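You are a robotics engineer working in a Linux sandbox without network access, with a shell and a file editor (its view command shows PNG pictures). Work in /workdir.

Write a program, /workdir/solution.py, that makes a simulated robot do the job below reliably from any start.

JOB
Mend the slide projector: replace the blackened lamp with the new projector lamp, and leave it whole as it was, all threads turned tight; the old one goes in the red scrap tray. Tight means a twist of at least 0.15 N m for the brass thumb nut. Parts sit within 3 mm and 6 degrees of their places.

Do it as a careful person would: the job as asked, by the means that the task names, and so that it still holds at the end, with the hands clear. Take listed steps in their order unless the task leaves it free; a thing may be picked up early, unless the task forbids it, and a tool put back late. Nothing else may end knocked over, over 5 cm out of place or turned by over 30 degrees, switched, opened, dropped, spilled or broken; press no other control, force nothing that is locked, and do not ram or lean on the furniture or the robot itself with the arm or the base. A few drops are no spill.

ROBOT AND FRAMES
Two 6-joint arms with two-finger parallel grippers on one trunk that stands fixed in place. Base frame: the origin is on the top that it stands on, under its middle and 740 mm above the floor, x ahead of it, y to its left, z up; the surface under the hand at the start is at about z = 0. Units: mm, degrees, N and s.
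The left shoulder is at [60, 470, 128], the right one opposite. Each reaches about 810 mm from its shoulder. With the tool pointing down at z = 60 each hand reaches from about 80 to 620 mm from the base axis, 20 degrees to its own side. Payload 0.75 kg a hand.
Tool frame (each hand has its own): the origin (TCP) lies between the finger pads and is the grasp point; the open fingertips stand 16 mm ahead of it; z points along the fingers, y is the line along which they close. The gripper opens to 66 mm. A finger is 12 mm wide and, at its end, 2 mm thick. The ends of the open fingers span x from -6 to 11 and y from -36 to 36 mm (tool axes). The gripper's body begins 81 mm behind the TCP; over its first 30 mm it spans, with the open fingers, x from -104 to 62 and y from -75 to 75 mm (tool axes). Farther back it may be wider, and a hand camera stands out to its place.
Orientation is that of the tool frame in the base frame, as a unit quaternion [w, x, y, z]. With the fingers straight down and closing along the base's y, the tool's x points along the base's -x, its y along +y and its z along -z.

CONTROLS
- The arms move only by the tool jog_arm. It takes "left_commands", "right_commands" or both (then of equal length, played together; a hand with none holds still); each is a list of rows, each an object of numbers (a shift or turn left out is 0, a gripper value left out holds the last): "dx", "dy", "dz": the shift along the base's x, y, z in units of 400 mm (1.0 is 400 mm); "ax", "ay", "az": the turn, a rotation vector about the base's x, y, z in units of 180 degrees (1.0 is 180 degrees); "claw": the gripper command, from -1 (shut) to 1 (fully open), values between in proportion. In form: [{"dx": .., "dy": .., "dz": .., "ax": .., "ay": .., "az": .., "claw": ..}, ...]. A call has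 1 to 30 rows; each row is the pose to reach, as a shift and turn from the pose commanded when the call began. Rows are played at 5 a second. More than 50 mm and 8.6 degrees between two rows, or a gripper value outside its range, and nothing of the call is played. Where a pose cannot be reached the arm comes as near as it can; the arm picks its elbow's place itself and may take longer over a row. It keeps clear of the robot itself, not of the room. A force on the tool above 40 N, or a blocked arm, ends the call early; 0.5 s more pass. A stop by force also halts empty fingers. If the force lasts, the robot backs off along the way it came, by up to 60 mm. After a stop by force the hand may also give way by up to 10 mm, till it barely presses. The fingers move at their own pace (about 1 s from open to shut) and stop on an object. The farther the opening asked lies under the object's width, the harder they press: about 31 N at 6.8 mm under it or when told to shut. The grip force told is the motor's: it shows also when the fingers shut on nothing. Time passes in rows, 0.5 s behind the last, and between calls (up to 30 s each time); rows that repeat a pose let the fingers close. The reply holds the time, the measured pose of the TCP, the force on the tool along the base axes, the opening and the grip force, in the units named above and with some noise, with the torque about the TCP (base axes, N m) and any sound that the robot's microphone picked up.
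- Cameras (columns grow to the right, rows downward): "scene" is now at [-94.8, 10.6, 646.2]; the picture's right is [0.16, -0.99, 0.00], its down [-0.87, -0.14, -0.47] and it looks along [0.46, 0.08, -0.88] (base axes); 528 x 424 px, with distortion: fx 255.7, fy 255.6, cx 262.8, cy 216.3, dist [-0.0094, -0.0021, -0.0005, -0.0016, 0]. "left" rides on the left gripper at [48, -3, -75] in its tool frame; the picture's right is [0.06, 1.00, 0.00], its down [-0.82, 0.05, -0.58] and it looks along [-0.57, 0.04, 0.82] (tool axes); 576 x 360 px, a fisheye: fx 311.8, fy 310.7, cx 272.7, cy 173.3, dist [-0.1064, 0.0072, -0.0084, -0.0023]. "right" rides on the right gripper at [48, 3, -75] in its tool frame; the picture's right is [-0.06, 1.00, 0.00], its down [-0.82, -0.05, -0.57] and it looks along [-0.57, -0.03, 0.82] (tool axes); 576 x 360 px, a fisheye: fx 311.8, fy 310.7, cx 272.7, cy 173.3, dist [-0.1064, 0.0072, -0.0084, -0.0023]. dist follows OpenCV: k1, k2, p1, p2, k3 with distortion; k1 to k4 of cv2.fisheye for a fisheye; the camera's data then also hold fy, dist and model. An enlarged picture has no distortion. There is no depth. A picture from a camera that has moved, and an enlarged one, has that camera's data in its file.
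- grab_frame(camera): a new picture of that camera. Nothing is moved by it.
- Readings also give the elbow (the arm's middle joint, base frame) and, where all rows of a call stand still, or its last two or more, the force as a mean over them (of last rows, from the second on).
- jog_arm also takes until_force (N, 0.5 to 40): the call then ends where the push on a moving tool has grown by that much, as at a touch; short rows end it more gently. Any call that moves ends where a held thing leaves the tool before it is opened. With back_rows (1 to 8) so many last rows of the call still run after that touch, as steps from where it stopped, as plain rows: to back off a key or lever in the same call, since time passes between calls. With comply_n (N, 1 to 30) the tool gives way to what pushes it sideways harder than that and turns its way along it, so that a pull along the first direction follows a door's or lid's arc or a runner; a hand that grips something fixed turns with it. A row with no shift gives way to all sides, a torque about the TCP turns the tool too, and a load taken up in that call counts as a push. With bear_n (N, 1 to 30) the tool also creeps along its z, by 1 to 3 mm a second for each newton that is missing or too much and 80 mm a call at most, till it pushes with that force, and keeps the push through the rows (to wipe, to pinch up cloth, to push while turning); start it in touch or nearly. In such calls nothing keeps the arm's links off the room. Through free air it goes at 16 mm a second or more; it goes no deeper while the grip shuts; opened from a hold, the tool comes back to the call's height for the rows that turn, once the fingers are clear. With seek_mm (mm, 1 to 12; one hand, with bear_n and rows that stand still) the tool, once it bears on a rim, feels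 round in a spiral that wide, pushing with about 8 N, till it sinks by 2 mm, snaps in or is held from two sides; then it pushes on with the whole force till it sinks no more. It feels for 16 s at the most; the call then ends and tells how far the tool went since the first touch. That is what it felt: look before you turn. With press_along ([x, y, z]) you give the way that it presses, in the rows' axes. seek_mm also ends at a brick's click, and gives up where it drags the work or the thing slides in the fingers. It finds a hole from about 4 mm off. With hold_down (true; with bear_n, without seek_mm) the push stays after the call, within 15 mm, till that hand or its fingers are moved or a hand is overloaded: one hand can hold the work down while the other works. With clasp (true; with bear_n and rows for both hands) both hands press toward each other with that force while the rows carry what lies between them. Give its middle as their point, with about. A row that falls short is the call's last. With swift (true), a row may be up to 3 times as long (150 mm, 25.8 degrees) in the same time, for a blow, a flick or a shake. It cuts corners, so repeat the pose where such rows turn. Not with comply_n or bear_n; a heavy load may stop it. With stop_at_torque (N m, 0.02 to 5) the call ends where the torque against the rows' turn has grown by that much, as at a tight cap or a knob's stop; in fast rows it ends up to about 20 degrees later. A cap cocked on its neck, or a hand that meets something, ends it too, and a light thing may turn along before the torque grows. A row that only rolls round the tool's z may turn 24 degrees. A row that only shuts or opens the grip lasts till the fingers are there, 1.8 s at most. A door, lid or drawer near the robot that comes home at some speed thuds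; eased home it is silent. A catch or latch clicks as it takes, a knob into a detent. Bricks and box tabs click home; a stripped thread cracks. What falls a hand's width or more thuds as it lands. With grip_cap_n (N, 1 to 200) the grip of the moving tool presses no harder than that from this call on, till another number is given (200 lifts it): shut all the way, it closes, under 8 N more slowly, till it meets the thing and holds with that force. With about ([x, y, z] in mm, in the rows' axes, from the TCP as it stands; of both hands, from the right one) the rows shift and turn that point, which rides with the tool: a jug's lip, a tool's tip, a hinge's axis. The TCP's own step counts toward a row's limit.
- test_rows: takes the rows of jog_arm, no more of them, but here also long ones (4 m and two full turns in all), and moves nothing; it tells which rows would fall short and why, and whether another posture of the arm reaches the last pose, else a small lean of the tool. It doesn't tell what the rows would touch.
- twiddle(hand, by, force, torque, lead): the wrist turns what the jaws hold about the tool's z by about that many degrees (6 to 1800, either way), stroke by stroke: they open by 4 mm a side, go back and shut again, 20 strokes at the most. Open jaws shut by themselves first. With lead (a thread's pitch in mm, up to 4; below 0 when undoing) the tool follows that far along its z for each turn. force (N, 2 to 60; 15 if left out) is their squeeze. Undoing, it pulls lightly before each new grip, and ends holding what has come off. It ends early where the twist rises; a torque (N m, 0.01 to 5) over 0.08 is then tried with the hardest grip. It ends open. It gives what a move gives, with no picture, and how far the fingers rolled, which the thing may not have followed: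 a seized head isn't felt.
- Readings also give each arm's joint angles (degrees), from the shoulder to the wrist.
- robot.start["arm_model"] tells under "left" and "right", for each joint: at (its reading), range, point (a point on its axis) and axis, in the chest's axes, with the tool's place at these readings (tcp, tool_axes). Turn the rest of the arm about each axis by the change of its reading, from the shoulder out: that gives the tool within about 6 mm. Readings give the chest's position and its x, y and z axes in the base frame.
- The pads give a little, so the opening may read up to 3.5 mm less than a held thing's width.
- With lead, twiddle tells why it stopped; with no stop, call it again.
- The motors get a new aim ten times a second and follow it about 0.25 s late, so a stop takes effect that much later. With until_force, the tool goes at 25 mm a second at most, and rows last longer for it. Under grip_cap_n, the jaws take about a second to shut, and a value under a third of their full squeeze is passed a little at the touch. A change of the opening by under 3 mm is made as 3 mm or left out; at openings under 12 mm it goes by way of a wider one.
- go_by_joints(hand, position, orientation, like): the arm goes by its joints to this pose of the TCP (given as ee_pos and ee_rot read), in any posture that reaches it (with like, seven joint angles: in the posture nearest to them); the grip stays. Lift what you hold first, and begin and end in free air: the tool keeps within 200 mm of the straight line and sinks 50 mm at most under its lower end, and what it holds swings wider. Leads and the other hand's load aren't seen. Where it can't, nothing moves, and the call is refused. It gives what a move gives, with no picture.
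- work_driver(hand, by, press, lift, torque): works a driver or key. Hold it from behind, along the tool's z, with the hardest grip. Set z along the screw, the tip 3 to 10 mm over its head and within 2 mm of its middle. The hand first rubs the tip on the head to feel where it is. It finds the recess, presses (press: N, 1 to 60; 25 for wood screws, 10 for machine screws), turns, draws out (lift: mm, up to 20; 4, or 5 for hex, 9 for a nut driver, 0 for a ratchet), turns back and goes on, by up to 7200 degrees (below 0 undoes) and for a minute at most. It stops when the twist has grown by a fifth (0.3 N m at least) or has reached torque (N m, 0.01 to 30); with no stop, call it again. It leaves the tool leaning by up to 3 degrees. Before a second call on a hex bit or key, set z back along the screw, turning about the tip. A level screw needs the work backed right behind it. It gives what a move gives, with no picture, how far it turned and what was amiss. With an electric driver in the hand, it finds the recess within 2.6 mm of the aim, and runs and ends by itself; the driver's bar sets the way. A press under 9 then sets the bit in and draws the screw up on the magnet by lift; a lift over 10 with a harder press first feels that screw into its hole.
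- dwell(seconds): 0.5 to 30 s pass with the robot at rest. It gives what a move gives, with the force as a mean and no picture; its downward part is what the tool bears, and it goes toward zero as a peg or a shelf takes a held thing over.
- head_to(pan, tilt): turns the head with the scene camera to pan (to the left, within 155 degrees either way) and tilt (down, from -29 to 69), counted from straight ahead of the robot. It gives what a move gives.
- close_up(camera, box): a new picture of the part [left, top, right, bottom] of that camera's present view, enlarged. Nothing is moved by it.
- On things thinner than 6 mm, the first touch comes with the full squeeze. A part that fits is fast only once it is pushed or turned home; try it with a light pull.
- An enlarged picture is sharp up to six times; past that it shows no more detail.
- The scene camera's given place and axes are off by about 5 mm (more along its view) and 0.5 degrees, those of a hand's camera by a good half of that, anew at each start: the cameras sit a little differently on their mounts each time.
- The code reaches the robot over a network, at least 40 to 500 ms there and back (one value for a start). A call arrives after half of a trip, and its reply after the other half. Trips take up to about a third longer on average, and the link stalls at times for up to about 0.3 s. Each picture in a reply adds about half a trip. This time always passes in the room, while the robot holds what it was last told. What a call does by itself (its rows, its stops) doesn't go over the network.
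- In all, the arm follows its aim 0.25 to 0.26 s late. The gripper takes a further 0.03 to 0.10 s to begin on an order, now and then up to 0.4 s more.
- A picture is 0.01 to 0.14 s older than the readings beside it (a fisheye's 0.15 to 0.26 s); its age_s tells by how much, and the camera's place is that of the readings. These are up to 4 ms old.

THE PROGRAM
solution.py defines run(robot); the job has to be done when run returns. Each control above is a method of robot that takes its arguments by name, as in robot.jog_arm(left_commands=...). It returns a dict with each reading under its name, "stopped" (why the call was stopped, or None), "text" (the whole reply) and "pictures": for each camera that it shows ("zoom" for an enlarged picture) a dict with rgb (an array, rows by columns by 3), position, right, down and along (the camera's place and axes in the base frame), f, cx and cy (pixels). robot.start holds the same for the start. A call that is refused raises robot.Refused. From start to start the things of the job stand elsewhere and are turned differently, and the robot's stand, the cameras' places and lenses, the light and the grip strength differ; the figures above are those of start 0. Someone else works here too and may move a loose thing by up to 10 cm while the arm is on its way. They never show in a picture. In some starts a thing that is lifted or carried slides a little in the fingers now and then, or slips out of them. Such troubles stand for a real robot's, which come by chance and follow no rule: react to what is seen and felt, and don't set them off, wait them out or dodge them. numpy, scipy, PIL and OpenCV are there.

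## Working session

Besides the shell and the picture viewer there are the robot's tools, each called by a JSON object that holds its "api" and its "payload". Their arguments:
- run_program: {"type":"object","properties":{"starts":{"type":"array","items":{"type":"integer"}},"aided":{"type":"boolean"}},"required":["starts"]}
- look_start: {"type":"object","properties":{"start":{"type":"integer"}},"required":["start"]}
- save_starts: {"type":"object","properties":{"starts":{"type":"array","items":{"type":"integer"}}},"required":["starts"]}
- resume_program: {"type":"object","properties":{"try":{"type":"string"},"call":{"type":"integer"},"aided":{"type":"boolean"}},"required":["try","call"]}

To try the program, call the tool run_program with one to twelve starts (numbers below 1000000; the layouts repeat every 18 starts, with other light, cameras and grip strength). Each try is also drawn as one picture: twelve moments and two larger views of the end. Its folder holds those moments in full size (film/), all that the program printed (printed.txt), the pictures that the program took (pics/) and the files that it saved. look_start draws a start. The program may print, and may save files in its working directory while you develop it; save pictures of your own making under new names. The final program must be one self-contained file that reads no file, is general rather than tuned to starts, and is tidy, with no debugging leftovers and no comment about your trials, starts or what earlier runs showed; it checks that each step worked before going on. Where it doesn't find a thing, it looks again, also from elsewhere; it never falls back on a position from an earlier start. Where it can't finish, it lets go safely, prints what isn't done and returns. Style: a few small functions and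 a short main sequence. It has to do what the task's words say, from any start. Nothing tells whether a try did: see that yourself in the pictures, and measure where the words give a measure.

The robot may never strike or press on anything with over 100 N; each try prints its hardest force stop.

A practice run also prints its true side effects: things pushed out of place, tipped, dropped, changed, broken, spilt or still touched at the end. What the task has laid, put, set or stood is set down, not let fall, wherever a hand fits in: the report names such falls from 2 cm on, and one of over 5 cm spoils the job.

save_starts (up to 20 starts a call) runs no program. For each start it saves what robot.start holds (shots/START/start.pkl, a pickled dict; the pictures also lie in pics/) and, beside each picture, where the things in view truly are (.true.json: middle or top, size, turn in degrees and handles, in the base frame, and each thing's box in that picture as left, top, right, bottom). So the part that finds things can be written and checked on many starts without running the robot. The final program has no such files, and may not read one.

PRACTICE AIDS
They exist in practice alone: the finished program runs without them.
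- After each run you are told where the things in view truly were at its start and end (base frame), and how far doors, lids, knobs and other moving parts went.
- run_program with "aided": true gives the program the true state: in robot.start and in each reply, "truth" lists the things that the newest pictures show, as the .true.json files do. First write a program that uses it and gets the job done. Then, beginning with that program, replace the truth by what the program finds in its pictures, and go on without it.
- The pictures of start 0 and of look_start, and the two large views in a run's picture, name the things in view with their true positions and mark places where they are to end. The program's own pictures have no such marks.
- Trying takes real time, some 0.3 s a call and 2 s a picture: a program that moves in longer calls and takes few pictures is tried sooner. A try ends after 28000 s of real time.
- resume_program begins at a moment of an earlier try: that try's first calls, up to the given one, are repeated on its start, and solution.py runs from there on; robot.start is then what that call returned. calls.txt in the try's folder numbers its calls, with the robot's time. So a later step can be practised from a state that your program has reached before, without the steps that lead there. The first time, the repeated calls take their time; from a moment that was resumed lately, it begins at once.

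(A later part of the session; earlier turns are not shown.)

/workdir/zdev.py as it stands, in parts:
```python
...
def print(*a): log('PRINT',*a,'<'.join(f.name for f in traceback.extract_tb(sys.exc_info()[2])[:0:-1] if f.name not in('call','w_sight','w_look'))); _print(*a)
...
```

View /workdir/pics/a.png

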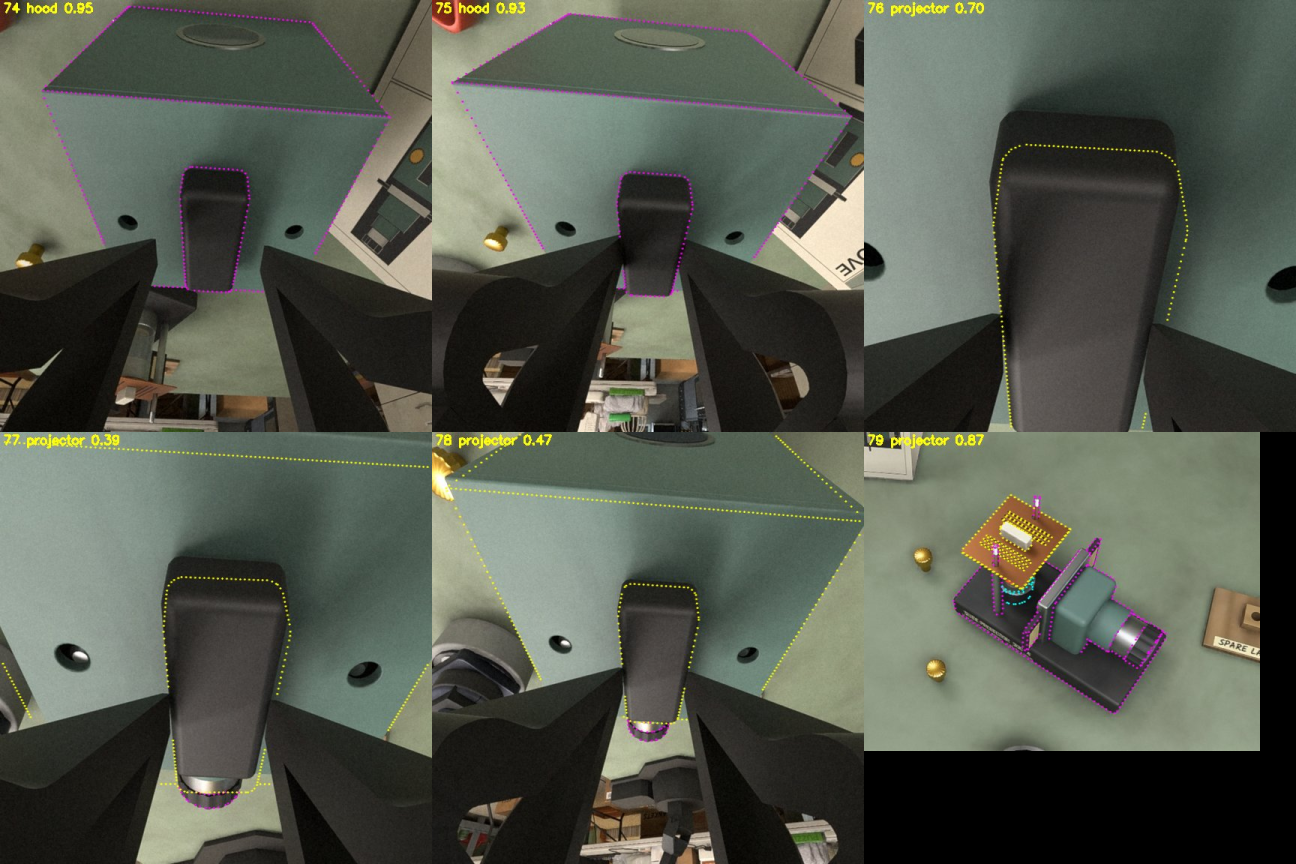

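```bash
cd /workdir && cat zdev.py | head -150; cat src/b_fit.py | head -330
```

```text
# ================= development wrapper (not part of the final program)
import pickle, builtins, base64, zlib, sys, time, traceback, os
np.set_printoptions(precision=2,suppress=True,linewidth=250)
LOG=open('log.txt','w'); D=dict(t=0,b=None,n=0,truth=None,fits=[],cpu=0)
_print=builtins.print
def log(*a): _print(*a,file=LOG,flush=True)
def print(*a): log('PRINT',*a,'<'.join(f.name for f in traceback.extract_tb(sys.exc_info()[2])[:0:-1] if f.name not in('call','w_sight','w_look'))); _print(*a)
def who(k=2):
    f=sys._getframe(k); n=[]
    while f and len(n)<3:
        c=f.f_code.co_name
        if c not in('note_call','by_joints','<lambda>','<listcomp>','<genexpr>','rows','call','attempt','run','w_fit','w_sight','w_look'): n.append(c)
        f=f.f_back
    return '<'.join(n)
class Proxy:
    def __init__(s,r,start): s.r=r; s.start=start; s.Refused=r.Refused
    def __getattr__(s,name):
        def f(**kw):
            try: r=getattr(s.r,name)(**kw)
            except s.Refused as e: log('REFUSED',name,e,who()); raise
            D['t']=r.get('time_s',D['t']); D['r']=r; D['n']+=1
            if r.get('truth'): D['truth']=r['truth']
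            return r
        return f
_call=Arm.call
def call(a,name,aim,**kw):
    q0=a.q; n=D['n']
    try: return _call(a,name,aim,**kw)
    finally:
        if D['n']>n: note_call(a,name,q0)
        else: log('   from',q0.round(0),'to',np.round(kw.get('like',0)))
def note_call(a,name,q0):
    out=D['r']['stopped']; D.setdefault('q',[]).append((a.side,who(),q0,a.q,a.aimed(),a.lag(a.q,a.load(),a.slid),a.slid,a.load())); r=D['r']; h=a.side; b=D['b']; T=a.now()
    if b.projector.T is not None and norm((T[:3,3]-b.projector.T[:3,3])[:2])<75: T=inv(b.projector.T)@T; tag='P'
    else: tag='B'
    extra=[l for l in r['text'].split('\n') if l and not l.startswith(('left_','right_','chest','head','time_s','left joints','right joints','truth'))]
    log(f"{r['time_s']:.1f} {h[0]} {who()} {tag}{T[:3,3].round(1)} ln{np.degrees(T[:2,2]).round(1)} j6 {a.q[5]:.0f} lag{gap(a.read,a.aim)[[0,1,2,5]].round(1) if name=='jog_arm' else ''} F{r[h+'_force']} Mz{r[h+'_ft_torque'][2]} w{a.width}/{r[h+'_finger_force']}",out or '',extra or '')
Arm.call=call
def overlay(view,things,used):
    im=view.rgb.copy(); rows=outline(view,things,used,6)
    if len(rows):
        cols=[(255,0,255),(255,255,0),(0,255,255),(255,60,60),(80,255,80),(255,255,255)]
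        for r,p in zip(rows,view.pixels(placed(rows,[T for _,T in things]))): cv2.circle(im,(int(p[0]*16),int(p[1]*16)),12,cols[int(r[0])%6],-1,cv2.LINE_AA,4)
    return im
def keep(view,things,used,text):
    k=len(D['fits']); D['fits'].append(0)
    if OPT.get('pics',1):
        im=overlay(view,things,used); cv2.putText(im,f'{k} '+text,(4,16),0,.55,(255,255,0),2); D.setdefault('ims',[]).append(cv2.imencode('.jpg',im[...,::-1],[1,85])[1].tobytes())
    return k
def tr(t):
    key={'projector':'slide','hood':'hood','heat baffle':'baffle','chimney':'chimney','new lamp':'new','old lamp':'blackened','scrap tray':'tray','lamp board':'board','thumb nut':'nut'}[t.name]
    c=[np.array(x['centre'])-t.middle() for x in D['truth'] or [] if key in x['name'] and 'centre' in x]
    return ('err',min(c,key=norm).round(1),'tilt',[x.get('tilt') for x in D['truth'] if key in x['name']]) if c else ''
_fit=Bench.fit
def w_fit(b,view,eye,loose,*a,**k):
    t0=time.process_time(); out=_fit(b,view,eye,loose,*a,**k); fit,share,poses=out; names=[t.name for t in loose]
    n=keep(view,fit.scenes(fit.x)[0],range(len(loose)),f'{names[0]} {share:.2f}')
    if OPT.get('raw'): D.setdefault('raw',{})[n]=dict(view={k:v for k,v in view.__dict__.items() if k not in('tones','hues','pose')},eye=eye.side,state=state(b,False))
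    x=fit.x.reshape(-1,6)
    log(f"  FIT{n} {eye.side[0]} {who()} {share:.2f} n{len(fit.off)} {time.process_time()-t0:.1f}s",'cam '+str(x[0].round(1)) if norm(x[0])>.02 else '',*[f"| {t.name} {fit.share(i,2):.2f} {x[i+1].round(1)}" for i,t in enumerate(loose) if norm(x[i+1])>.02])
    return out
Bench.fit=w_fit
_look=Bench.look
def w_look(b,eye,t,*a,**k):
    s=_look(b,eye,t,*a,**k); log('   ->',t.name,t.middle().round(1),'axis',t.now()[:3,2].round(2),'yaw',round(bearing(t.now()[:,0])),*(('inhand',apply(inv(t.T),TIPS).round(1),inv(t.T)[:3,2].round(3)) if isinstance(t.on,Arm) else ()),*tr(t)); return s
Bench.look=w_look
_sf=Bench.sight_fingers
def w_sf(b,arm):
    F=[]; oi=Fit.__init__
    def init(f,*a,**k): oi(f,*a,**k); F.append(f)
    Fit.__init__=init
    try: _sf(b,arm)
    finally: Fit.__init__=oi
    f=max(F,key=lambda f:f.share(px=2)); n=''; log(f'  FIT{n} fingers',[round(g.share(px=2),2) for g in F],f.x,np.sqrt(np.diag(f.cov)))
Bench.sight_fingers=w_sf
_cal=calibrate
def calibrate(b,arm): _cal(b,arm); x=b.belief[arm.side]; log('CAL',arm.side,x[:6],x[24:30],x[30:],b.projector.T[:2,3],bearing(b.projector.T[:,0]),*tr(b.hood))
_mis=misfit
def misfit(b,arm,p): r=_mis(b,arm,p); log('MISFIT',p.name,np.round(r,1),gap(p.seat,p.T),*tr(p)); return r
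_tg=tighten
def tighten(*a): r=_tg(*a); log('TIGHTEN',round(r,3)); return r
SH=[FINGERS[-1],FINGERS[1],HAND,FOREARM,UPPER_ARM]
def bare(v): return {k:(x if k!='rgb' else None) for k,x in v.__dict__.items() if k not in('tones','hues','pose')}
def state(b,full=True):
    ids=b.things+b.arms; ix=lambda o:None if o is None else ids.index(o)
    st=dict(x=b.belief.x.copy(),things=[(ix(t.on),t.T) for t in b.things],main=ix(getattr(b,'main',None)),
      arms=[dict({n:getattr(a,n) for n in('mount','aim','span','q','read','width')},held=ix(a.held),lagm=(a.lag.gains.copy(),a.lag.cov.copy())) for a in b.arms])
    if full:
        s=b.robot.start; start={k:v for k,v in s.items() if k not in('pictures','truth')}; start['pictures']={k:dict(p,rgb=np.zeros(p['rgb'].shape[:2]+(0,),np.uint8)) for k,p in s['pictures'].items()}
        st.update(start=start,cov=b.belief.cov.copy(),holds=[[tuple(h) for h in t.holds] for t in (b.hood,b.baffle)],maps=(None if b.bare is None else np.float16(b.bare),None if b.bare is None else np.float16(b.to_wall)),reserved=[(SH.index(s),T) for s,T in b.reserved],head=bare(b.head.lens),
          extra={k:v for k,v in b.__dict__.items() if isinstance(v,(int,float,bool))})
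    return st
def restore(b,st):
    ids=b.things+b.arms; ob=lambda i:None if i is None else ids[i]
    b.belief.x=st['x']; b.main=ob(st['main'])
    for t,(o,T) in zip(b.things,st['things']): t.on,t.T=ob(o),T
    for a,d in zip(b.arms,st['arms']): a.__dict__.update(d); a.held=ob(d['held']); a.lag.gains,a.lag.cov=d.get('lagm',(a.lag.gains,a.lag.cov))
    if 'cov' in st:
        b.belief.cov=st['cov']; b.bare,b.to_wall=(np.float64(m) for m in st['maps']); b.reserved=[(SH[i],T) for i,T in st['reserved']]; b.head.lens.__dict__.update(st['head']); b.__dict__.update(st['extra'])
        for t,h in zip((b.hood,b.baffle),st['holds']): t.holds=[Hold(*x) for x in h]
def flush():
    pickle.dump(D.get('ims',[]),open('ims.pkl','wb'))
    pickle.dump(D.get('q',[]),open('q.pkl','wb'))
    if 'raw' in D: pickle.dump(D['raw'],open('raw.pkl','wb'))
_steps=steps_of; _Bench=Bench; _attempt=attempt; _run=run
def attempt(b,step,things,*a):
    i=D['i']=D['i']+1; log(f'===== STEP {i}',step.__name__,[getattr(t,'name','') for t in things],'t',D['t'],'cpu',round(time.process_time()))
    try: ok=_attempt(b,step,things,*a,**({'tries':OPT['tries']} if 'tries' in OPT and not a else {}))
    except BaseException: log(traceback.format_exc()); raise
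    finally: flush()
    b.robot.dwell(seconds=.5) if OPT.get('mark',0) else None
    D.setdefault('states',{})[i]=(D['n'],state(b)); pickle.dump(D['states'],open('states.pkl','wb')); log('CHECKPOINT',i,'calls',D['n'],ok); return ok
def run(robot):
    global Bench,steps_of
    st=pickle.loads(zlib.decompress(base64.b64decode(OPT['state']))) if 'state' in OPT else None
    if not st: pickle.dump({k:v for k,v in robot.start.items() if k!='truth'},open('start.pkl','wb'))
    first=OPT.get('first',0); D['i']=first-1; D['n']=OPT.get('calls',0)
    def make(r):
        b=D['b']=_Bench(r)
        if st: restore(b,st)
        return b
    Bench=make; steps_of=lambda b:_steps(b)[first:OPT.get('last',99)+1]
    try: _run(Proxy(robot,st['start'] if st else robot.start))
    finally: flush(); log('END t',D['t'],'cpu',round(time.process_time()))


# ---------------------------------------------------------------- shapes, and fitting them to pictures

class Solid:
    """A convex piece. Its sharp edges always show, its blunt ones only as an outline."""

    def __init__(self, pts, tint=None, sharp=40., hides=True, shows=True):
        self.pts = np.asarray(pts, float)
        self.tint, self.hides, self.shows = tint, hides, shows
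        hull = ConvexHull(self.pts)
        self.planes = np.unique(hull.equations.round(5) + (0, 0, 0, 0.1), axis=0)
        face, corner = np.nonzero(hull.neighbors > np.arange(len(hull.neighbors))[:, None])
        sides = np.stack([hull.equations[face, :3], hull.equations[hull.neighbors[face, corner], :3]], 1)
        ends = np.stack([hull.simplices[face, (corner + 1) % 3], hull.simplices[face, (corner + 2) % 3]], 1)
        bend = (sides[:, 0] * sides[:, 1]).sum(1)
        real = bend < 0.99999
        self.ends, self.sides = ends[real], sides[real]
        self.sharp = bend[real] < np.cos(np.radians(sharp))
        self.centre = (self.pts.max(0) + self.pts.min(0)) / 2
        self.radius = np.linalg.norm(self.pts - self.centre, axis=1).max()

    def edges(self, eye):
        facing = np.einsum('nsk,nk->ns', self.sides, eye - self.pts[self.ends[:, 0]]) > 0
        return self.ends[(facing[:, 0] != facing[:, 1]) | (self.sharp & facing[:, 0])]

    def span(self, eye, rays):
        """Where the rays enter and leave the piece, in units of their length."""
        slope = rays @ self.planes[:, :3].T
        with np.errstate(divide='ignore', invalid='ignore'):
            t = -(self.planes[:, :3] @ eye + self.planes[:, 3]) / np.where(slope == 0, 1e-12, slope)
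        return np.where(slope < 0, t, -1e9).max(1), np.where(slope >= 0, t, 1e9).min(1)


class Mark:
    """A line on a surface that faces along `normal`: a hole's rim, a slot, a seam."""
    hides, shows, tint = False, True, None

    def __init__(self, pts, normal, closed=True):
        self.pts, self.normal = np.asarray(pts, float), np.asarray(normal, float)
        i = np.arange(len(self.pts) - (not closed))
        self.ends = np.stack([i, (i + 1) % len(self.pts)], 1)

    def edges(self, eye):
        return self.ends[unit(eye - self.pts[self.ends[:, 0]]) @ self.normal > 0.08]


def box(x, y, z, round_=0., **kw):
    corners = np.array([(a, b, c) for a in x for b in y for c in z], float)
    if not round_:
        return Solid(corners, **kw)
    out = np.sign(corners - corners.mean(0))
    ball = unit([(i, j, 3 - i - j) for i in range(4) for j in range(4 - i)])
    return Solid(((corners - round_ * out)[:, None] + round_ * out[:, None] * ball).reshape(-1, 3), **kw)


def ring(r, h, at=(0, 0), axis='z', n=32):
    a = np.arange(n) * 2 * np.pi / n
    u, v, w = at[0] + r * np.cos(a), at[1] + r * np.sin(a), np.full(n, float(h))
    return np.column_stack({'z': (u, v, w), 'x': (w, u, v), 'y': (u, w, v)}[axis])


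def lathe(profile, at=(0, 0), axis='z', n=32, **kw):
    return Solid(np.vstack([ring(r, h, at, axis, n) for r, h in profile]), **kw)


def hidden(things, q, slack=0.8):
    """Which of the points q lie behind a piece of things = [(pieces, pose)], all in the camera's frame."""
    out = np.zeros(len(q), bool)
    far = np.linalg.norm(q, axis=1)
    for pieces, T in things:
        eye, rays = inv(T)[:3, 3], (q / far[:, None]) @ T[:3, :3]
        for s in pieces:
            if s.hides:
                to = s.centre - eye
                near = np.nonzero(~out & (to @ to - (rays @ to) ** 2 < s.radius ** 2))[0]
                if len(near):
                    enter, leave = s.span(eye, rays[near])
                    out[near[(np.minimum(leave, far[near]) - np.maximum(enter, 0) > slack)]] = True
    return out


def outline(view, things, used, step):
    """Points about `step` pixels apart on the visible edges of the used things.

    Rows: thing, piece, first corner, second corner, way between them, point (3), way ahead (3)."""
    rows = []
    for k in used:
        pieces, T = things[k]
        eye = inv(T)[:3, 3]
        for j, s in enumerate(pieces):
            ends = s.edges(eye) if s.shows else ()
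            if not len(ends):
                continue
            a, b = s.pts[ends[:, 0]], s.pts[ends[:, 1]]
            qa, qb = apply(T, a), apply(T, b)
            size = np.linalg.norm(view.pixels(qa) - view.pixels(qb), axis=1)
            size = np.where((qa[:, 2] > 8) & (qb[:, 2] > 8), np.minimum(size, 2000), 0)
            total = np.cumsum(size)
            at = np.arange(step / 2, total[-1], step)
            e = np.searchsorted(total, at)
            t = (1 - (total[e] - at) / size[e])[:, None]
            rows.append(np.column_stack([np.full(len(e), k), np.full(len(e), j), ends[e], t,
                                         a[e] + t * (b[e] - a[e]), unit(b[e] - a[e])]))
    rows = np.vstack(rows) if rows else np.zeros((0, 11))
    q = placed(rows, [T for _, T in things])
    keep = view.inside(view.pixels(q), 3) & (q[:, 2] > 0.42 * np.linalg.norm(q, axis=1))
    rows, q = rows[keep], q[keep]
    return rows[~hidden(things, q)]


def placed(rows, poses, ahead=0.):
    T = np.asarray(poses)[rows[:, 0].astype(int)]
    return np.einsum('nij,nj->ni', T[:, :3, :3], rows[:, 5:8] + ahead * rows[:, 8:11]) + T[:, :3, 3]


def tones(view):
    """The picture in tones that make edges in shade and in light about equally strong."""
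    if not hasattr(view, 'tones'):
        rgb = cv2.GaussianBlur(view.rgb.astype(np.float32), (0, 0), 0.8)
        t = np.log(rgb + 0.25 * np.median(rgb) + 4)
        grey = t.mean(2, keepdims=True)
        view.tones = np.ascontiguousarray(grey + 1.6 * (t - grey))
    return view.tones


def across(view, rows, poses, reach):
    """Pixels and normals of outline points, and the strength of edges up to `reach` pixels to both sides."""
    uv = view.pixels(placed(rows, poses))
    along = unit(view.pixels(placed(rows, poses, 0.2)) - uv)
    normal = along[:, ::-1] * (1, -1)
    s = np.arange(-reach - 2, reach + 3)
    total = 0
    for side in (-2, -1, 0, 1, 2):
        at = (uv + side * along)[:, None] + s[None, :, None] * normal[:, None]
        total = total + cv2.remap(tones(view), at.astype(np.float32), None, cv2.INTER_LINEAR,
                                  borderMode=cv2.BORDER_REPLICATE) / 5
    return uv, normal, np.linalg.norm(total[:, 2:] - total[:, :-2], axis=2) / 2


EDGE = 0.022        # strength from which a change of tone counts as an edge


def match(view, rows, poses, spread):
    """For each outline point the likeliest edge: its pixel, the normal and a weight."""
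    reach = int(2.5 * spread + 2)
    uv, normal, g = across(view, rows, poses, reach)
    mid = g[:, 1:-1]
    s = np.arange(-reach, reach + 1)
    clear = mid ** 2 / (mid ** 2 + (2 * EDGE) ** 2)
    score = np.where((mid >= g[:, :-2]) & (mid > g[:, 2:]) & (mid > EDGE / 2), clear, 0) * np.exp(-0.5 * (s / spread) ** 2)
    best, i = score.argmax(1), np.arange(len(uv))
    lo, top, hi = g[i, best], g[i, best + 1], g[i, best + 2]
    off = s[best] + np.clip(0.5 * (hi - lo) / np.maximum(2 * top - lo - hi, 1e-9), -0.5, 0.5)
    return uv + off[:, None] * normal, normal, np.where(score[i, best] > 0, clear[i, best], 0)


class Fit:
    """Moves the things in one or more views till their edges lie on the pictures' edges.

    scenes(x) gives for each view its things as [(pieces, pose in the camera's frame)]; x is drawn
    toward 0 with the given spread; `used` tells which things count, the others only hide."""

    def __init__(self, views, scenes, spread, used, x=None, steps=(8, 5, 3, 2, 1.5, 1.5), gap_px=5):
        spread = np.asarray(spread, float)
        prior = np.diag(spread ** -2.) if spread.ndim == 1 else np.linalg.inv(spread)
        self.views, self.scenes = views, scenes
        self.x = np.zeros(len(prior)) if x is None else np.array(x, float)
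        self.info = np.zeros_like(prior)
        for px in steps:
            self.rows = [outline(v, s, used, gap_px * (2 if px > 3 else 1)) for v, s in zip(views, scenes(self.x))]
            if sum(map(len, self.rows)) < 6:
                self.off = self.weight = self.thing = np.zeros(0)
                break
            self.found = [match(v, r, [T for _, T in s], px) if len(r) else (np.zeros((0, 2)),) * 2 + (np.zeros(0),)
                          for v, r, s in zip(views, self.rows, scenes(self.x))]
            self.weight = np.concatenate([f[2] for f in self.found])
            self.thing = np.concatenate([r[:, 0] for r in self.rows])
            start, off = self.x, self.misses(self.x)
            J = np.column_stack([(self.misses(start + d) - off) / 0.01 for d in 0.01 * np.eye(len(start))])
            for _ in range(4):
                self.off = off + J @ (self.x - start)
                w = self.weight / (1 + (self.off / (0.5 * px)) ** 2) / (4 * max(px / 1.5, 1))
                self.info = J.T @ (J * w[:, None])
                self.x = self.x - np.linalg.solve(self.info + prior, J.T @ (w * self.off) + prior @ self.x)
        self.cov = np.linalg.inv(self.info + prior)

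    def misses(self, x):
        return np.concatenate([((v.pixels(placed(r, [T for _, T in s])) - f[0]) * f[1]).sum(1)
                               for v, r, s, f in zip(self.views, self.rows, self.scenes(x), self.found)])

    def share(self, thing=None, px=1.2):
        """The part of the outline (of that thing) that lies on an edge; a short outline counts less."""
        of = self.thing == thing if thing is not None else self.thing >= 0
        return float(np.sum((np.abs(self.off[of]) < px) & (self.weight[of] > 0.15)) / max(of.sum(), 30))


def shifts(view, things, used, reach, most=4):
    """The turns of the camera (about its own x and y) that best slide the outline onto edges."""
    rows = outline(view, things, used, 8)
    if len(rows) < 6:
        return [np.zeros(3)]
    uv, normal, _ = across(view, rows, [T for _, T in things], 1)
    gx, gy = (cv2.Sobel(tones(view), cv2.CV_32F, i, 1 - i) / 8 for i in (1, 0))
    way = np.round(np.arctan2(normal[:, 1], normal[:, 0]) / np.pi * 8).astype(int) % 8
    score = np.zeros((2 * reach + 1,) * 2, np.float32)
    for k in set(way):
        c, s = np.cos(k * np.pi / 8), np.sin(k * np.pi / 8)
        g = np.maximum(((c * gx + s * gy) ** 2 - 3 * (c * gy - s * gx) ** 2).sum(2), 0).astype(np.float32)
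        g = np.pad(cv2.GaussianBlur(cv2.dilate(g / (g + 4 * EDGE ** 2), np.ones((3, 3))), (0, 0), 2.5), reach)
        for u, v in uv[way == k].round().astype(int):
            score += g[v:v + 2 * reach + 1, u:u + 2 * reach + 1]
    v, u = np.nonzero(score >= cv2.dilate(score, np.ones((11, 11))))
    best = np.argsort(-score[v, u])[:most]
    a, b = view.rays(uv.mean(0) + np.column_stack([u[best], v[best]]) - reach), view.rays(uv.mean(0))
    return list(np.degrees(np.cross(a, b)))


# ---------------------------------------------------------------- colours, and finding things by them
# Tints are log(red / green) and log(blue / green), counted from the table's in the same camera.

TINTS = {'teal': (-0.15, 0.08), 'brass': (0.27, -0.7), 'red': (0.75, 0.), 'blue': (-0.24, 0.55), 'wood': (0.25, -0.15),
         'copper': (0.5, -0.4), 'steel': (0.06, 0.17), 'dark': None}


def hues(view):
    if not hasattr(view, 'hues'):
        t = np.log(cv2.GaussianBlur(view.rgb.astype(np.float32), (0, 0), 1.) + 4)
        view.hues = np.dstack([t[..., 0] - t[..., 1], t[..., 2] - t[..., 1], t[..., 1]])
    return view.hues


def table_hue(view):
    """The commonest colour of what lies in front of the robot."""
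    spots = np.mgrid[0:450:8, -400:400:8, 0:1].reshape(3, -1).T
    q = apply(inv(view.T), spots)
    uv = view.pixels(q).round().astype(int)
    uv = uv[view.inside(uv) & (q[:, 2] > 50)]
    seen = hues(view)[uv[:, 1], uv[:, 0]]
    seen = seen[seen[:, 2] > np.percentile(seen[:, 2], 80) - 0.6]
    hue = np.median(seen, 0)
    for reach in (0.12, 0.08, 0.05, 0.05):
        hue = np.median(seen[np.linalg.norm(seen[:, :2] - hue[:2], axis=1) < reach], 0)
    return hue


def tinted(view, table, tint):
    """For each pixel, from 0 to 1, how well it shows this tint."""
    off = hues(view) - table.astype(np.float32)
    light = np.clip(2.5 * off[..., 2] + 2.6, 0, 1)
    if tint == 'dark':
        return 1 - np.clip(2.5 * off[..., 2] + 1.7, 0, 1)
    if tint == 'table':
        return light * np.exp(-0.5 * ((off[..., :2] ** 2).sum(2) / 0.04 ** 2 + np.maximum(off[..., 2], 0) ** 2 / 0.2 ** 2))
    want = np.float32(TINTS[tint])
    much = np.clip(off[..., :2] @ want / (want @ want), 0.7, 1.7)
    near = np.exp(-0.5 * ((off[..., :2] - much[..., None] * want) ** 2).sum(2) / (0.02 + 0.2 * norm(want)) ** 2)
    return near * light if tint == 'steel' else near


def paint(view, scene, value=lambda piece: 1):
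    """A picture of scene = [(pieces, pose in the camera's frame)], each piece with its value."""
    out = np.zeros((view.h, view.w), np.uint8)
    pieces = [(s, apply(T, s.pts)) for some, T in scene for s in some if isinstance(s, Solid)]
    for s, q in sorted(pieces, key=lambda p: -np.linalg.norm(p[1], axis=1).mean()):
        if q[:, 2].max() > 20:
            cv2.fillConvexPoly(out, cv2.convexHull(np.clip(view.pixels(q), -4000, 4000).round().astype(np.int32)), value(s))
    return out


def on_level(view, uv, z):
    """Where the ray through a pixel is at this height."""
    ray = view.T[:3, :3] @ view.rays(np.asarray(uv, float))
    return view.T[:3, 3] + ray * (z - view.T[2, 3]) / min(ray[2], -0.05)


def guesses(view, thing, parts, others, likely):
    """Poses of a thing on the table (with its parts, [(pieces, pose on it)]) that suit the colours, best first.

    others: what else is known to be in the picture; likely(point) tells where the thing may be."""
    names, table, eye = list(TINTS), table_hue(view), inv(view.T)
    unknown = cv2.dilate(paint(view, others), np.ones((3, 3))) > 0
    maps = {k: np.where(unknown, 0, 2 * tinted(view, table, k) ** 0.5 - 1).astype(np.float32)
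            for k in {s.tint for some, _ in parts for s in some if s.tint}}
    _, _, stats, centres = cv2.connectedComponentsWithStats(np.uint8(maps[thing.tint] > 0.3))
    blobs = [centres[i] for i in np.argsort(-stats[:, 4]) if i and stats[i, 4] > 5]
    out = []
    for rest in thing.rests:
        middle = apply(rest, thing.centre)
        period = thing.period if rest[2, 2] ** 2 > 0.5 else 360
        for seed in [p for p in (on_level(view, uv, middle[2]) for uv in blobs[:60]) if likely(p)][:5]:
            for yaw in np.arange(0, max(period, 1), 12):
                T = thing.resting(seed, yaw, rest)
                drawn = paint(view, [(some, eye @ T @ at) for some, at in parts], lambda s: names.index(s.tint) + 1 if s.tint else 99)
                cover, shift = slide(drawn, {names.index(k) + 1: m for k, m in maps.items()})
                out.append((cover, pose(on_level(view, view.pixels(apply(eye, seed)) + shift, seed[2]) - seed) @ T))
    distinct = []
    for cover, T in sorted(out, key=lambda g: -g[0]):
        if cover > 0.05 and likely(apply(T, thing.centre)) and all(norm(gap(T, other) * (1, 1, 1, 0.8, 0.8, 0.8)) > 30 for other in distinct):
            distinct.append(T)
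        if len(distinct) == 4:
            break
    return distinct


def slide(drawn, maps):
    """How well, from -1 to 1, a drawing's values can be laid on their maps, and the shift that does it."""
    x, y, w, h = cv2.boundingRect(drawn)
    if w * h < 9 or w * h > drawn.size * 0.9:
        return -1., np.zeros(2)
    r, total, weight = int(0.5 * max(w, h)) + 2, 0, 0
    for value, m in maps.items():
        mask = np.float32(drawn[y:y + h, x:x + w] == value)
        if mask.any():
            window = cv2.getRectSubPix(m, (w + 2 * r, h + 2 * r), (x + (w - 1) / 2, y + (h - 1) / 2))
            total = total + cv2.matchTemplate(window, mask, cv2.TM_CCORR) / mask.sum() ** 0.7
            weight += mask.sum() ** 0.3
    if not weight:
        return -1., np.zeros(2)
    _, best, _, at = cv2.minMaxLoc(total)
    return best / weight, np.array(at, float) - r
```

```bash
cd /workdir && for d in runs/02[789]_start*; do echo "== $d: $(grep -c . $d/log.txt)"; grep -E 'FIT[0-9]+ [lr] (look<(put|lift_out|hand_over)|sight<(sight<)?lower_in|look<look)' $d/log.txt | python3 -c "
import sys,re
for l in sys.stdin:
    for m in re.finditer(r'\| ([a-z ]+) ([0-9.]+) \[([^\]]*)\]',l):
        v=[float(x) for x in m.group(3).split()]
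        if max(abs(v[0]),abs(v[1]),abs(v[2]))>2.0 or abs(v[4])>3.5 or float(m.group(2))<0.6: print('   ',' '.join(l.split()[:4]),m.group(1),m.group(2),v)
"; done
```

```text
== runs/027_start2: 691
    FIT44 l look<lift_out<pick 0.96 old lamp 0.97 [1.0, 0.2, -3.9, 0.1, -1.0, 0.2]
== runs/027_start3: 699
    FIT41 l look<lift_out<pick 0.89 old lamp 0.93 [0.5, 0.2, -2.4, 0.2, -0.5, -0.1]
    FIT50 r look<lift_out<pick 0.91 new lamp 0.93 [-2.8, -0.7, -0.2, -0.3, -0.3, 0.6]
== runs/027_start8: 53
== runs/027_start9: 781
    FIT43 l look<lift_out<pick 0.95 old lamp 0.97 [0.5, 0.5, -3.0, 0.4, -0.5, 0.1]
    FIT75 l sight<lower_in<seat 0.82 new lamp 0.47 [0.0, 0.3, 0.0, -0.0, 0.0, -0.0]
== runs/028_start22: 758
    FIT16 l look<lift_out<unscrew 0.86 thumb nut 0.57 [-0.5, 1.1, 0.1, 0.1, 0.3, -0.8]
    FIT20 l look<lift_out<unscrew 0.87 thumb nut 0.58 [0.9, 1.5, -2.1, 0.5, 0.7, -0.7]
    FIT41 l look<lift_out<pick 0.91 old lamp 0.95 [-0.1, 0.2, -2.6, 0.0, -0.4, -0.2]
    FIT70 l sight<lower_in<seat 0.87 new lamp 0.43 [-0.0, 0.0, 0.0, -0.0, -0.0, -0.0]
    FIT92 l sight<lower_in<screw_on 0.81 thumb nut 0.82 [-0.0, -0.1, 3.5, -0.1, 0.6, 0.1]
== runs/028_start23: 814
    FIT27 l look<lift_out<pick 0.87 hood 0.96 [-0.3, 0.7, -2.7, -0.3, -0.0, -0.0]
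    FIT32 l look<lift_out<pick 0.97 heat baffle 1.00 [-0.5, 0.1, -2.5, -0.3, -0.0, -0.0]
    FIT43 l look<lift_out<pick 0.42 old lamp 0.47 [1.2, 0.1, -0.9, -1.1, -3.3, 0.1]
    FIT44 l look<look<lift_out 0.78 old lamp 0.85 [-6.8, 1.3, -3.0, 0.5, 3.4, -0.1]
    FIT68 l look<lift_out<pick 0.95 new lamp 0.98 [0.0, -0.2, -1.1, -1.0, 4.0, 0.2]
    FIT73 l look<lift_out<pick 0.90 chimney 0.96 [0.9, 0.2, -3.6, -0.1, 0.1, -0.4]
    FIT79 l look<lift_out<pick 0.95 heat baffle 1.00 [-0.2, -0.9, -2.9, -0.1, -0.4, -0.3]
    FIT84 l look<lift_out<pick 0.93 hood 0.97 [-0.5, -0.1, -2.8, -0.1, 0.1, 0.0]
    FIT95 l look<lift_out<pick 0.87 thumb nut 0.69 [0.2, 1.0, -2.8, 0.1, 0.1, -0.2]
== runs/028_start24: 538
    FIT43 l look<lift_out<pick 0.92 old lamp 0.96 [1.3, -0.0, -4.8, 0.2, -0.5, -0.2]
    FIT65 l look<look<lift_out 0.86 new lamp 0.96 [-0.2, 0.5, 0.5, -2.3, 4.7, 0.2]
    FIT68 l sight<lower_in<seat 0.85 new lamp 0.98 [1.2, -0.1, -1.2, 0.4, 4.7, -0.1]
== runs/028_start25: 751
    FIT42 l look<lift_out<pick 0.89 old lamp 0.95 [-0.3, -0.1, -2.1, 0.7, -0.3, -0.1]
    FIT78 l sight<lower_in<seat 0.80 hood 0.88 [-0.6, 0.0, -2.8, 0.8, -3.6, -0.1]
    FIT79 l sight<lower_in<seat 0.92 hood 0.97 [1.0, 0.1, 2.7, -0.7, 3.8, -0.0]
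== runs/028_start26: 734
    FIT20 r look<lift_out<unscrew 0.60 thumb nut 0.46 [-2.4, -0.1, 1.4, -0.4, -8.9, -0.1]
    FIT21 r look<look<lift_out 0.81 thumb nut 0.76 [-1.8, -0.5, -3.2, 0.4, 1.1, -0.1]
    FIT42 r look<lift_out<pick 0.91 old lamp 0.93 [-0.8, -0.6, -3.4, 0.1, -0.6, -0.0]
    FIT58 r look<lift_out<pick 0.72 chimney 0.94 [-1.0, -0.3, -2.1, 0.9, -0.4, 0.3]
    FIT70 r look<lift_out<pick 0.66 hood 0.74 [-0.8, -1.2, -2.4, 0.4, -0.9, -0.2]
    FIT71 r look<look<lift_out 0.90 hood 0.94 [-2.1, -1.4, -1.4, 0.2, -0.2, -0.2]
    FIT72 r sight<lower_in<seat 0.79 hood 0.90 [-1.0, -0.1, -2.0, -0.2, -6.0, 0.0]
    FIT77 r look<lift_out<pick 0.83 thumb nut 0.62 [-0.2, 0.3, -2.1, 0.5, 0.1, -0.1]
    FIT82 r look<lift_out<pick 0.76 thumb nut 0.59 [-0.6, 0.3, -1.3, 0.1, -0.3, -0.3]
    FIT83 r sight<lower_in<screw_on 0.83 thumb nut 0.43 [0.0, -0.0, -0.0, 0.0, -0.0, -0.0]
== runs/028_start28: 695
    FIT26 r look<put<park 0.98 hood 1.00 [-0.2, -0.0, 7.3, -0.0, 0.2, 0.1]
    FIT40 r look<lift_out<pick 0.96 old lamp 0.97 [2.5, 0.4, -3.8, 0.4, -0.7, -0.1]
    FIT66 r look<look<measure 0.20 heat baffle 0.20 [14.2, -4.0, 3.2, 0.4, -0.6, 6.9]
    FIT71 r sight<lower_in<seat 0.90 heat baffle 1.00 [-0.2, 0.0, 6.5, -0.1, 1.8, -0.0]
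== runs/029_start29: 771
    FIT16 l look<lift_out<unscrew 0.83 thumb nut 0.59 [-0.5, 0.2, -1.1, 0.5, -0.1, -0.3]
    FIT20 l look<lift_out<unscrew 0.54 thumb nut 0.38 [1.5, -0.2, -6.1, -0.9, -4.4, -0.2]
    FIT21 l look<look<lift_out 0.85 thumb nut 0.76 [-0.9, 0.4, -3.7, 1.0, 0.6, -0.1]
    FIT41 l look<lift_out<pick 0.82 old lamp 0.90 [1.8, -0.1, -3.8, 0.3, -0.7, 0.4]
    FIT69 l sight<lower_in<seat 0.80 new lamp 0.10 [0.0, 0.1, 0.0, -0.0, 0.0, -0.0]
== runs/029_start30: 786
    FIT40 r look<lift_out<pick 0.77 old lamp 0.88 [2.4, -0.3, -1.9, 1.0, -1.1, 0.0]
    FIT42 r look<put<scrap 0.96 old lamp 0.98 [1.3, 0.3, -2.2, -0.9, 0.6, 0.0]
    FIT65 r sight<lower_in<seat 0.90 new lamp 0.57 [-0.1, -0.2, -0.0, 0.0, -0.0, 0.0]
== runs/029_start31: 735
    FIT43 l look<lift_out<pick 0.95 old lamp 0.97 [1.5, -0.5, -2.2, 0.1, -0.8, -0.2]
    FIT77 l sight<lower_in<seat 0.97 heat baffle 1.00 [-0.4, 0.0, 5.1, 0.3, 0.1, 0.1]
    FIT87 l look<lift_out<pick 0.84 thumb nut 0.63 [0.4, 0.1, 2.8, 0.0, -0.2, 0.2]
== runs/029_start32: 765
    FIT68 l sight<lower_in<seat 0.87 new lamp 0.30 [0.0, 0.1, 0.0, -0.0, 0.0, 0.0]
== runs/029_start33: 730
    FIT25 l look<put<park 0.79 thumb nut 0.59 [0.0, 0.1, 0.0, -0.0, -0.0, 0.2]
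    FIT35 l look<put<park 0.98 heat baffle 1.00 [-0.0, 0.0, 3.9, 0.0, 0.9, -0.4]
    FIT44 l look<lift_out<pick 0.93 old lamp 0.96 [0.8, -0.1, -2.4, 0.2, -0.5, 0.0]
    FIT80 l sight<lower_in<seat 0.96 hood 0.98 [-0.0, 0.0, 2.8, 0.3, -0.3, 0.0]
== runs/029_start42: 724
    FIT21 l look<lift_out<unscrew 0.87 thumb nut 0.73 [0.3, 0.0, -2.4, 0.3, 1.5, 0.0]
    FIT22 l look<put<park 0.86 thumb nut 0.64 [0.9, 0.0, -2.2, 0.2, -0.5, 0.0]
    FIT44 l look<lift_out<pick 0.93 old lamp 0.96 [0.9, -0.4, -3.1, 0.3, -0.6, -0.3]
    FIT76 l sight<lower_in<seat 0.70 hood 0.82 [-0.3, 1.0, 4.1, 0.5, -1.0, -0.8]
    FIT77 l sight<lower_in<seat 0.39 hood 0.42 [0.2, -0.5, 2.8, 1.8, 0.4, -0.6]
    FIT78 l sight<sight<lower_in 0.47 hood 0.58 [2.3, -0.9, 5.6, -0.6, 2.0, 0.5]
```

```bash
cd /workdir && cat src/a_geom.py | sed -n 1,142p; cat mk.py; cat fake.py | head -80
```

```text
from collections import namedtuple
from contextlib import suppress
from functools import lru_cache
from itertools import product

import numpy as np
import cv2
from scipy import ndimage
from scipy.linalg import block_diag
from scipy.spatial import ConvexHull
from scipy.spatial.transform import Rotation

UP = np.array([0., 0., 1.])


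# ---------------------------------------------------------------- poses (4 x 4, mm and degrees)

def pose(p=(0, 0, 0), R=None):
    T = np.eye(4)
    T[:3, 3] = p
    if R is not None:
        T[:3, :3] = R
    return T


def rot(v):
    return cv2.Rodrigues(np.radians(np.asarray(v, float)))[0]


def rotvec(R):
    return Rotation.from_matrix(R[:3, :3]).as_rotvec(degrees=True)


def spin(axis, angle):
    """Turns about x, y or z (0, 1, 2), for one angle or many."""
    i, j, a = (axis + 1) % 3, (axis + 2) % 3, np.radians(angle)
    T = np.zeros(np.shape(a) + (4, 4)) + np.eye(4)
    T[..., i, i], T[..., i, j], T[..., j, i], T[..., j, j] = np.cos(a), -np.sin(a), np.sin(a), np.cos(a)
    return T


def flat(x, y, z=0., yaw=0.):
    return pose((x, y, z)) @ spin(2, yaw)


def inv(T):
    return pose(-T[:3, :3].T @ T[:3, 3], T[:3, :3].T)


def apply(T, pts):
    """Points moved by one pose or by many."""
    return np.asarray(pts, float) @ np.swapaxes(T[..., :3, :3], -1, -2) + (T[:3, 3] if T.ndim == 2 else T[:, None, :3, 3])


def nudge(v):
    return pose(v[:3], rot(v[3:]))


def gap(A, B):
    """Shift and turn, along the base axes, that take pose A to pose B."""
    return np.r_[B[:3, 3] - A[:3, 3], rotvec(B[:3, :3] @ A[:3, :3].T)]


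def moved(T, v):
    return pose(T[:3, 3] + v[:3], rot(v[3:]) @ T[:3, :3])


def raised(T, by):
    return pose(by * UP) @ T


def backed(T, by):
    return T @ pose(-by * UP)


def bearing(v):
    return np.degrees(np.arctan2(v[1], v[0]))


def wrap(a, period=360.):
    return (a + period / 2) % period - period / 2


def unit(v):
    v = np.asarray(v, float)
    return v / np.maximum(np.linalg.norm(v, axis=-1, keepdims=True), 1e-9)


def norm(v):
    return float(np.linalg.norm(v))


# ---------------------------------------------------------------- pictures

class View:
    """A picture with its lens; T is the camera's pose."""

    def __init__(self, pic):
        self.rgb = np.asarray(pic['rgb'])
        self.h, self.w = self.rgb.shape[:2]
        axes = np.column_stack([pic['right'], pic['down'], pic['along']])
        self.T = pose(pic['position'], Rotation.from_matrix(axes).as_matrix())
        self.f = np.array([pic['f'], pic.get('fy', pic['f'])])
        self.c = np.array([pic['cx'], pic['cy']])
        self.dist = pic.get('dist')
        self.fisheye = pic.get('model') == 'fisheye'

    def pixels(self, q):
        """Pixels of points given in the camera's frame."""
        q = np.asarray(q, float)
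        k = self.dist
        if self.fisheye:
            r = np.maximum(np.hypot(q[..., 0], q[..., 1]), 1e-9)
            a = np.arctan2(r, q[..., 2])
            b = np.minimum(a, 1.15) ** 2
            xy = q[..., :2] * (a * (1 + b * (k[0] + b * (k[1] + b * (k[2] + b * k[3])))) / r)[..., None]
        else:
            xy = q[..., :2] / np.maximum(q[..., 2:], 1.)
            if k is not None:
                x, y = xy[..., 0], xy[..., 1]
                b = np.minimum(x * x + y * y, 3.)
                s = 1 + b * (k[0] + b * (k[1] + b * k[4]))
                xy = np.stack([x * s + 2 * k[2] * x * y + k[3] * (b + 2 * x * x),
                               y * s + k[2] * (b + 2 * y * y) + 2 * k[3] * x * y], -1)
        return xy * self.f + self.c

    def rays(self, uv):
        """Unit rays, in the camera's frame, through these pixels."""
        want = (np.asarray(uv, float) - self.c) / self.f
        xy = want.copy()
        for _ in range(12):
            if self.fisheye:
                a = np.maximum(np.linalg.norm(xy, axis=-1, keepdims=True), 1e-9)
                q = np.concatenate([xy / a * np.sin(a), np.cos(a)], -1)
            else:
                q = unit(np.concatenate([xy, np.ones_like(xy[..., :1])], -1))
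            xy = xy + want - (self.pixels(q * 1000) - self.c) / self.f
        return q

    def inside(self, uv, margin=0):
        return ((uv[..., 0] >= margin) & (uv[..., 0] <= self.w - 1 - margin) &
                (uv[..., 1] >= margin) & (uv[..., 1] <= self.h - 1 - margin))
"""mk.py [key=value ...] [from=RUN:STEP] [x=extra.py] -> solution.py with the development wrapper;  mk.py final"""
import sys,glob,pickle,base64,zlib
src=''.join(open(f).read() for f in sorted(glob.glob('/workdir/src/[a-y]_*.py')))
if sys.argv[1:]==['final']: open('/workdir/solution.py','w').write(src); sys.exit()
opt={}; extra=''
for a in sys.argv[1:]:
    k,v=a.split('=')
    if k=='from':
        run,step=v.split(':'); n,st=pickle.load(open(glob.glob(f'/workdir/runs/{run}*/states.pkl')[0],'rb'))[int(step)]
        opt.update(state=base64.b64encode(zlib.compress(pickle.dumps(st))).decode(),first=int(step)+1,calls=n); print('resume',glob.glob(f'/workdir/runs/{run}*')[0],'call',n)
    elif k=='x': extra=open(v).read()
    else: opt[k]=int(v)
open('/workdir/solution.py','w').write(src+extra+'\nOPT=%r\n'%opt+open('/workdir/zdev.py').read())
"""Kinematic dry run of the planner on the saved layouts."""
from t3 import *
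import dev,traceback
class Kin(Fake):
    def __init__(s,i):
        super().__init__(i); s.n=0; s.b=None
        s.ch={k:Chain(s.start,k) for k in('left','right')}
        s.q={k:np.array(s.start[k+'_joint angles'])[s.ch[k].real]*s.ch[k].sense for k in s.ch}
        s.aim={k:s.ch[k].tool(s.q[k]) for k in s.ch}; s.w={k:66. for k in s.ch}; s.swings=0
    def reply(s):
        r={'stopped':None,'text':'snap'}; s.n+=1
        for k,c in s.ch.items():
            T=c.tool(s.q[k]); x,y,z,w=Rotation.from_matrix(T[:3,:3]).as_quat()
            r.update({k+'_ee_pos':T[:3,3],k+'_ee_rot':[w,x,y,z],k+'_force':[0,0,0],k+'_ft_torque':[0,0,0],k+'_gripper_width':s.w[k],k+'_joint angles':np.insert(s.q[k]*c.sense,2,0)})
        return r
    def jog_arm(s,**kw):
        k='left' if 'left_commands' in kw else 'right'; rows=kw[k+'_commands']; A=s.aim[k]; prev=np.zeros(6)
        assert 1<=len(rows)<=30
        for r in rows:
            v=np.array([r['dx']*400,r['dy']*400,r['dz']*400,r['ax']*180,r['ay']*180,r['az']*180])
            assert norm((v-prev)[:3])<50; prev=v
            s.aim[k]=moved(A,v); s.q[k]=s.ch[k].near(s.aim[k],s.q[k]);  s.q[k]=s.ch[k].near(s.aim[k],s.q[k])
            if 'claw' in r: s.w[k]=max((r['claw']+1)*33,s.want if r['claw']==-1 else 0)
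        return s.reply()
    def go_by_joints(s,hand,position,orientation,like):
        s.q[hand]=np.array(like)[s.ch[hand].real]*s.ch[hand].sense; s.aim[hand]=s.ch[hand].tool(s.q[hand]); s.swings+=1; return s.reply()
G=dev.__dict__
og=Arm.grasp
def grasp(a,t,w): a.robot.want=w; return og(a,t,w)
Arm.grasp=grasp
Arm.adapt=lambda a:None
of=Arm.feel
Arm.feel=lambda a,goal,way,give,beyond=0,step=0:(a.go(goal),0)[1]
Bench.look=lambda *a,**k:1.
Bench.sight=lambda *a,**k:None
Bench.sight_fingers=lambda *a,**k:None
Bench.spot=lambda *a,**k:True
Head.wide=lambda h:h.lens
G['tighten']=lambda *a:1
osn=spin_nut
def sn(arm,nut,by,**k): osn(arm,nut,by,**k); return True
G['spin_nut']=sn
oc=choose; LOG=[]
def choose_(options,rate,what):
    n=[0]; best=[-99]
    def r(o):
        n[0]+=1; x=rate(o)
        if x: best[0]=max(best[0],x[0])
        return x
    try: return oc(options,r,what)
    finally:
        if -99<best[0]<0 and n[0]>8: LOG.append(f'{what[:24]}:{n[0]}/{best[0]:.0f}')
G['choose']=choose_
ow=way
def way_(b,a,e,want,trials):
    t=time.time(); r=ow(b,a,e,want,trials)
    if r and want<7: LOG.append(f'way{want}/{len(r)}/{time.time()-t:.0f}s')
    return r
G['way']=way_
def dry(i,draw=False):
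    r=Kin(i); r.want=23.4; tb=truebench(i); b=Bench(r)
    for a in b.arms: a.lag.gains[:]=0
    for t,u in zip(b.things,tb.things): t.T=u.T
    t0=time.time(); LOG.clear(); im=None
    try:
        for what,f,args in steps_of(b):
            r.want=23.4; f(b,*args)
            if f is throw_out or (f is take_off and args[0] is b.chimney): im=plan_picture(b)
        res='ok'
    except Trouble as e: print(''.join(traceback.format_tb(e.__traceback__)[-3:])); res=f'FAIL {what}: {e}'; im=plan_picture(b)
    print(i,b.main.side,res,'calls',r.n,'swings',r.swings,'t',round(time.time()-t0),[l for l in LOG],flush=True)
    return im
def plan_picture(b):
    im=cv2.resize(np.dstack([b.to_wall==0,b.bare>0,b.bare*0]).astype(np.uint8)*100,None,fx=3,fy=3,interpolation=0)
    def dr(s,T,c):
        for lo,hi in s.boxes:
            p=(apply(T,list(product(*zip(lo,hi))))[:,:2]-CORNER)/CELL*3+1
            cv2.polylines(im,[cv2.convexHull(p[:,::-1].round().astype(np.int32))],True,c,1)
    for s,T in b.reserved: dr(s,T,(90,90,90))
    for s,T in b.stand: dr(s,T,(0,0,255))
```

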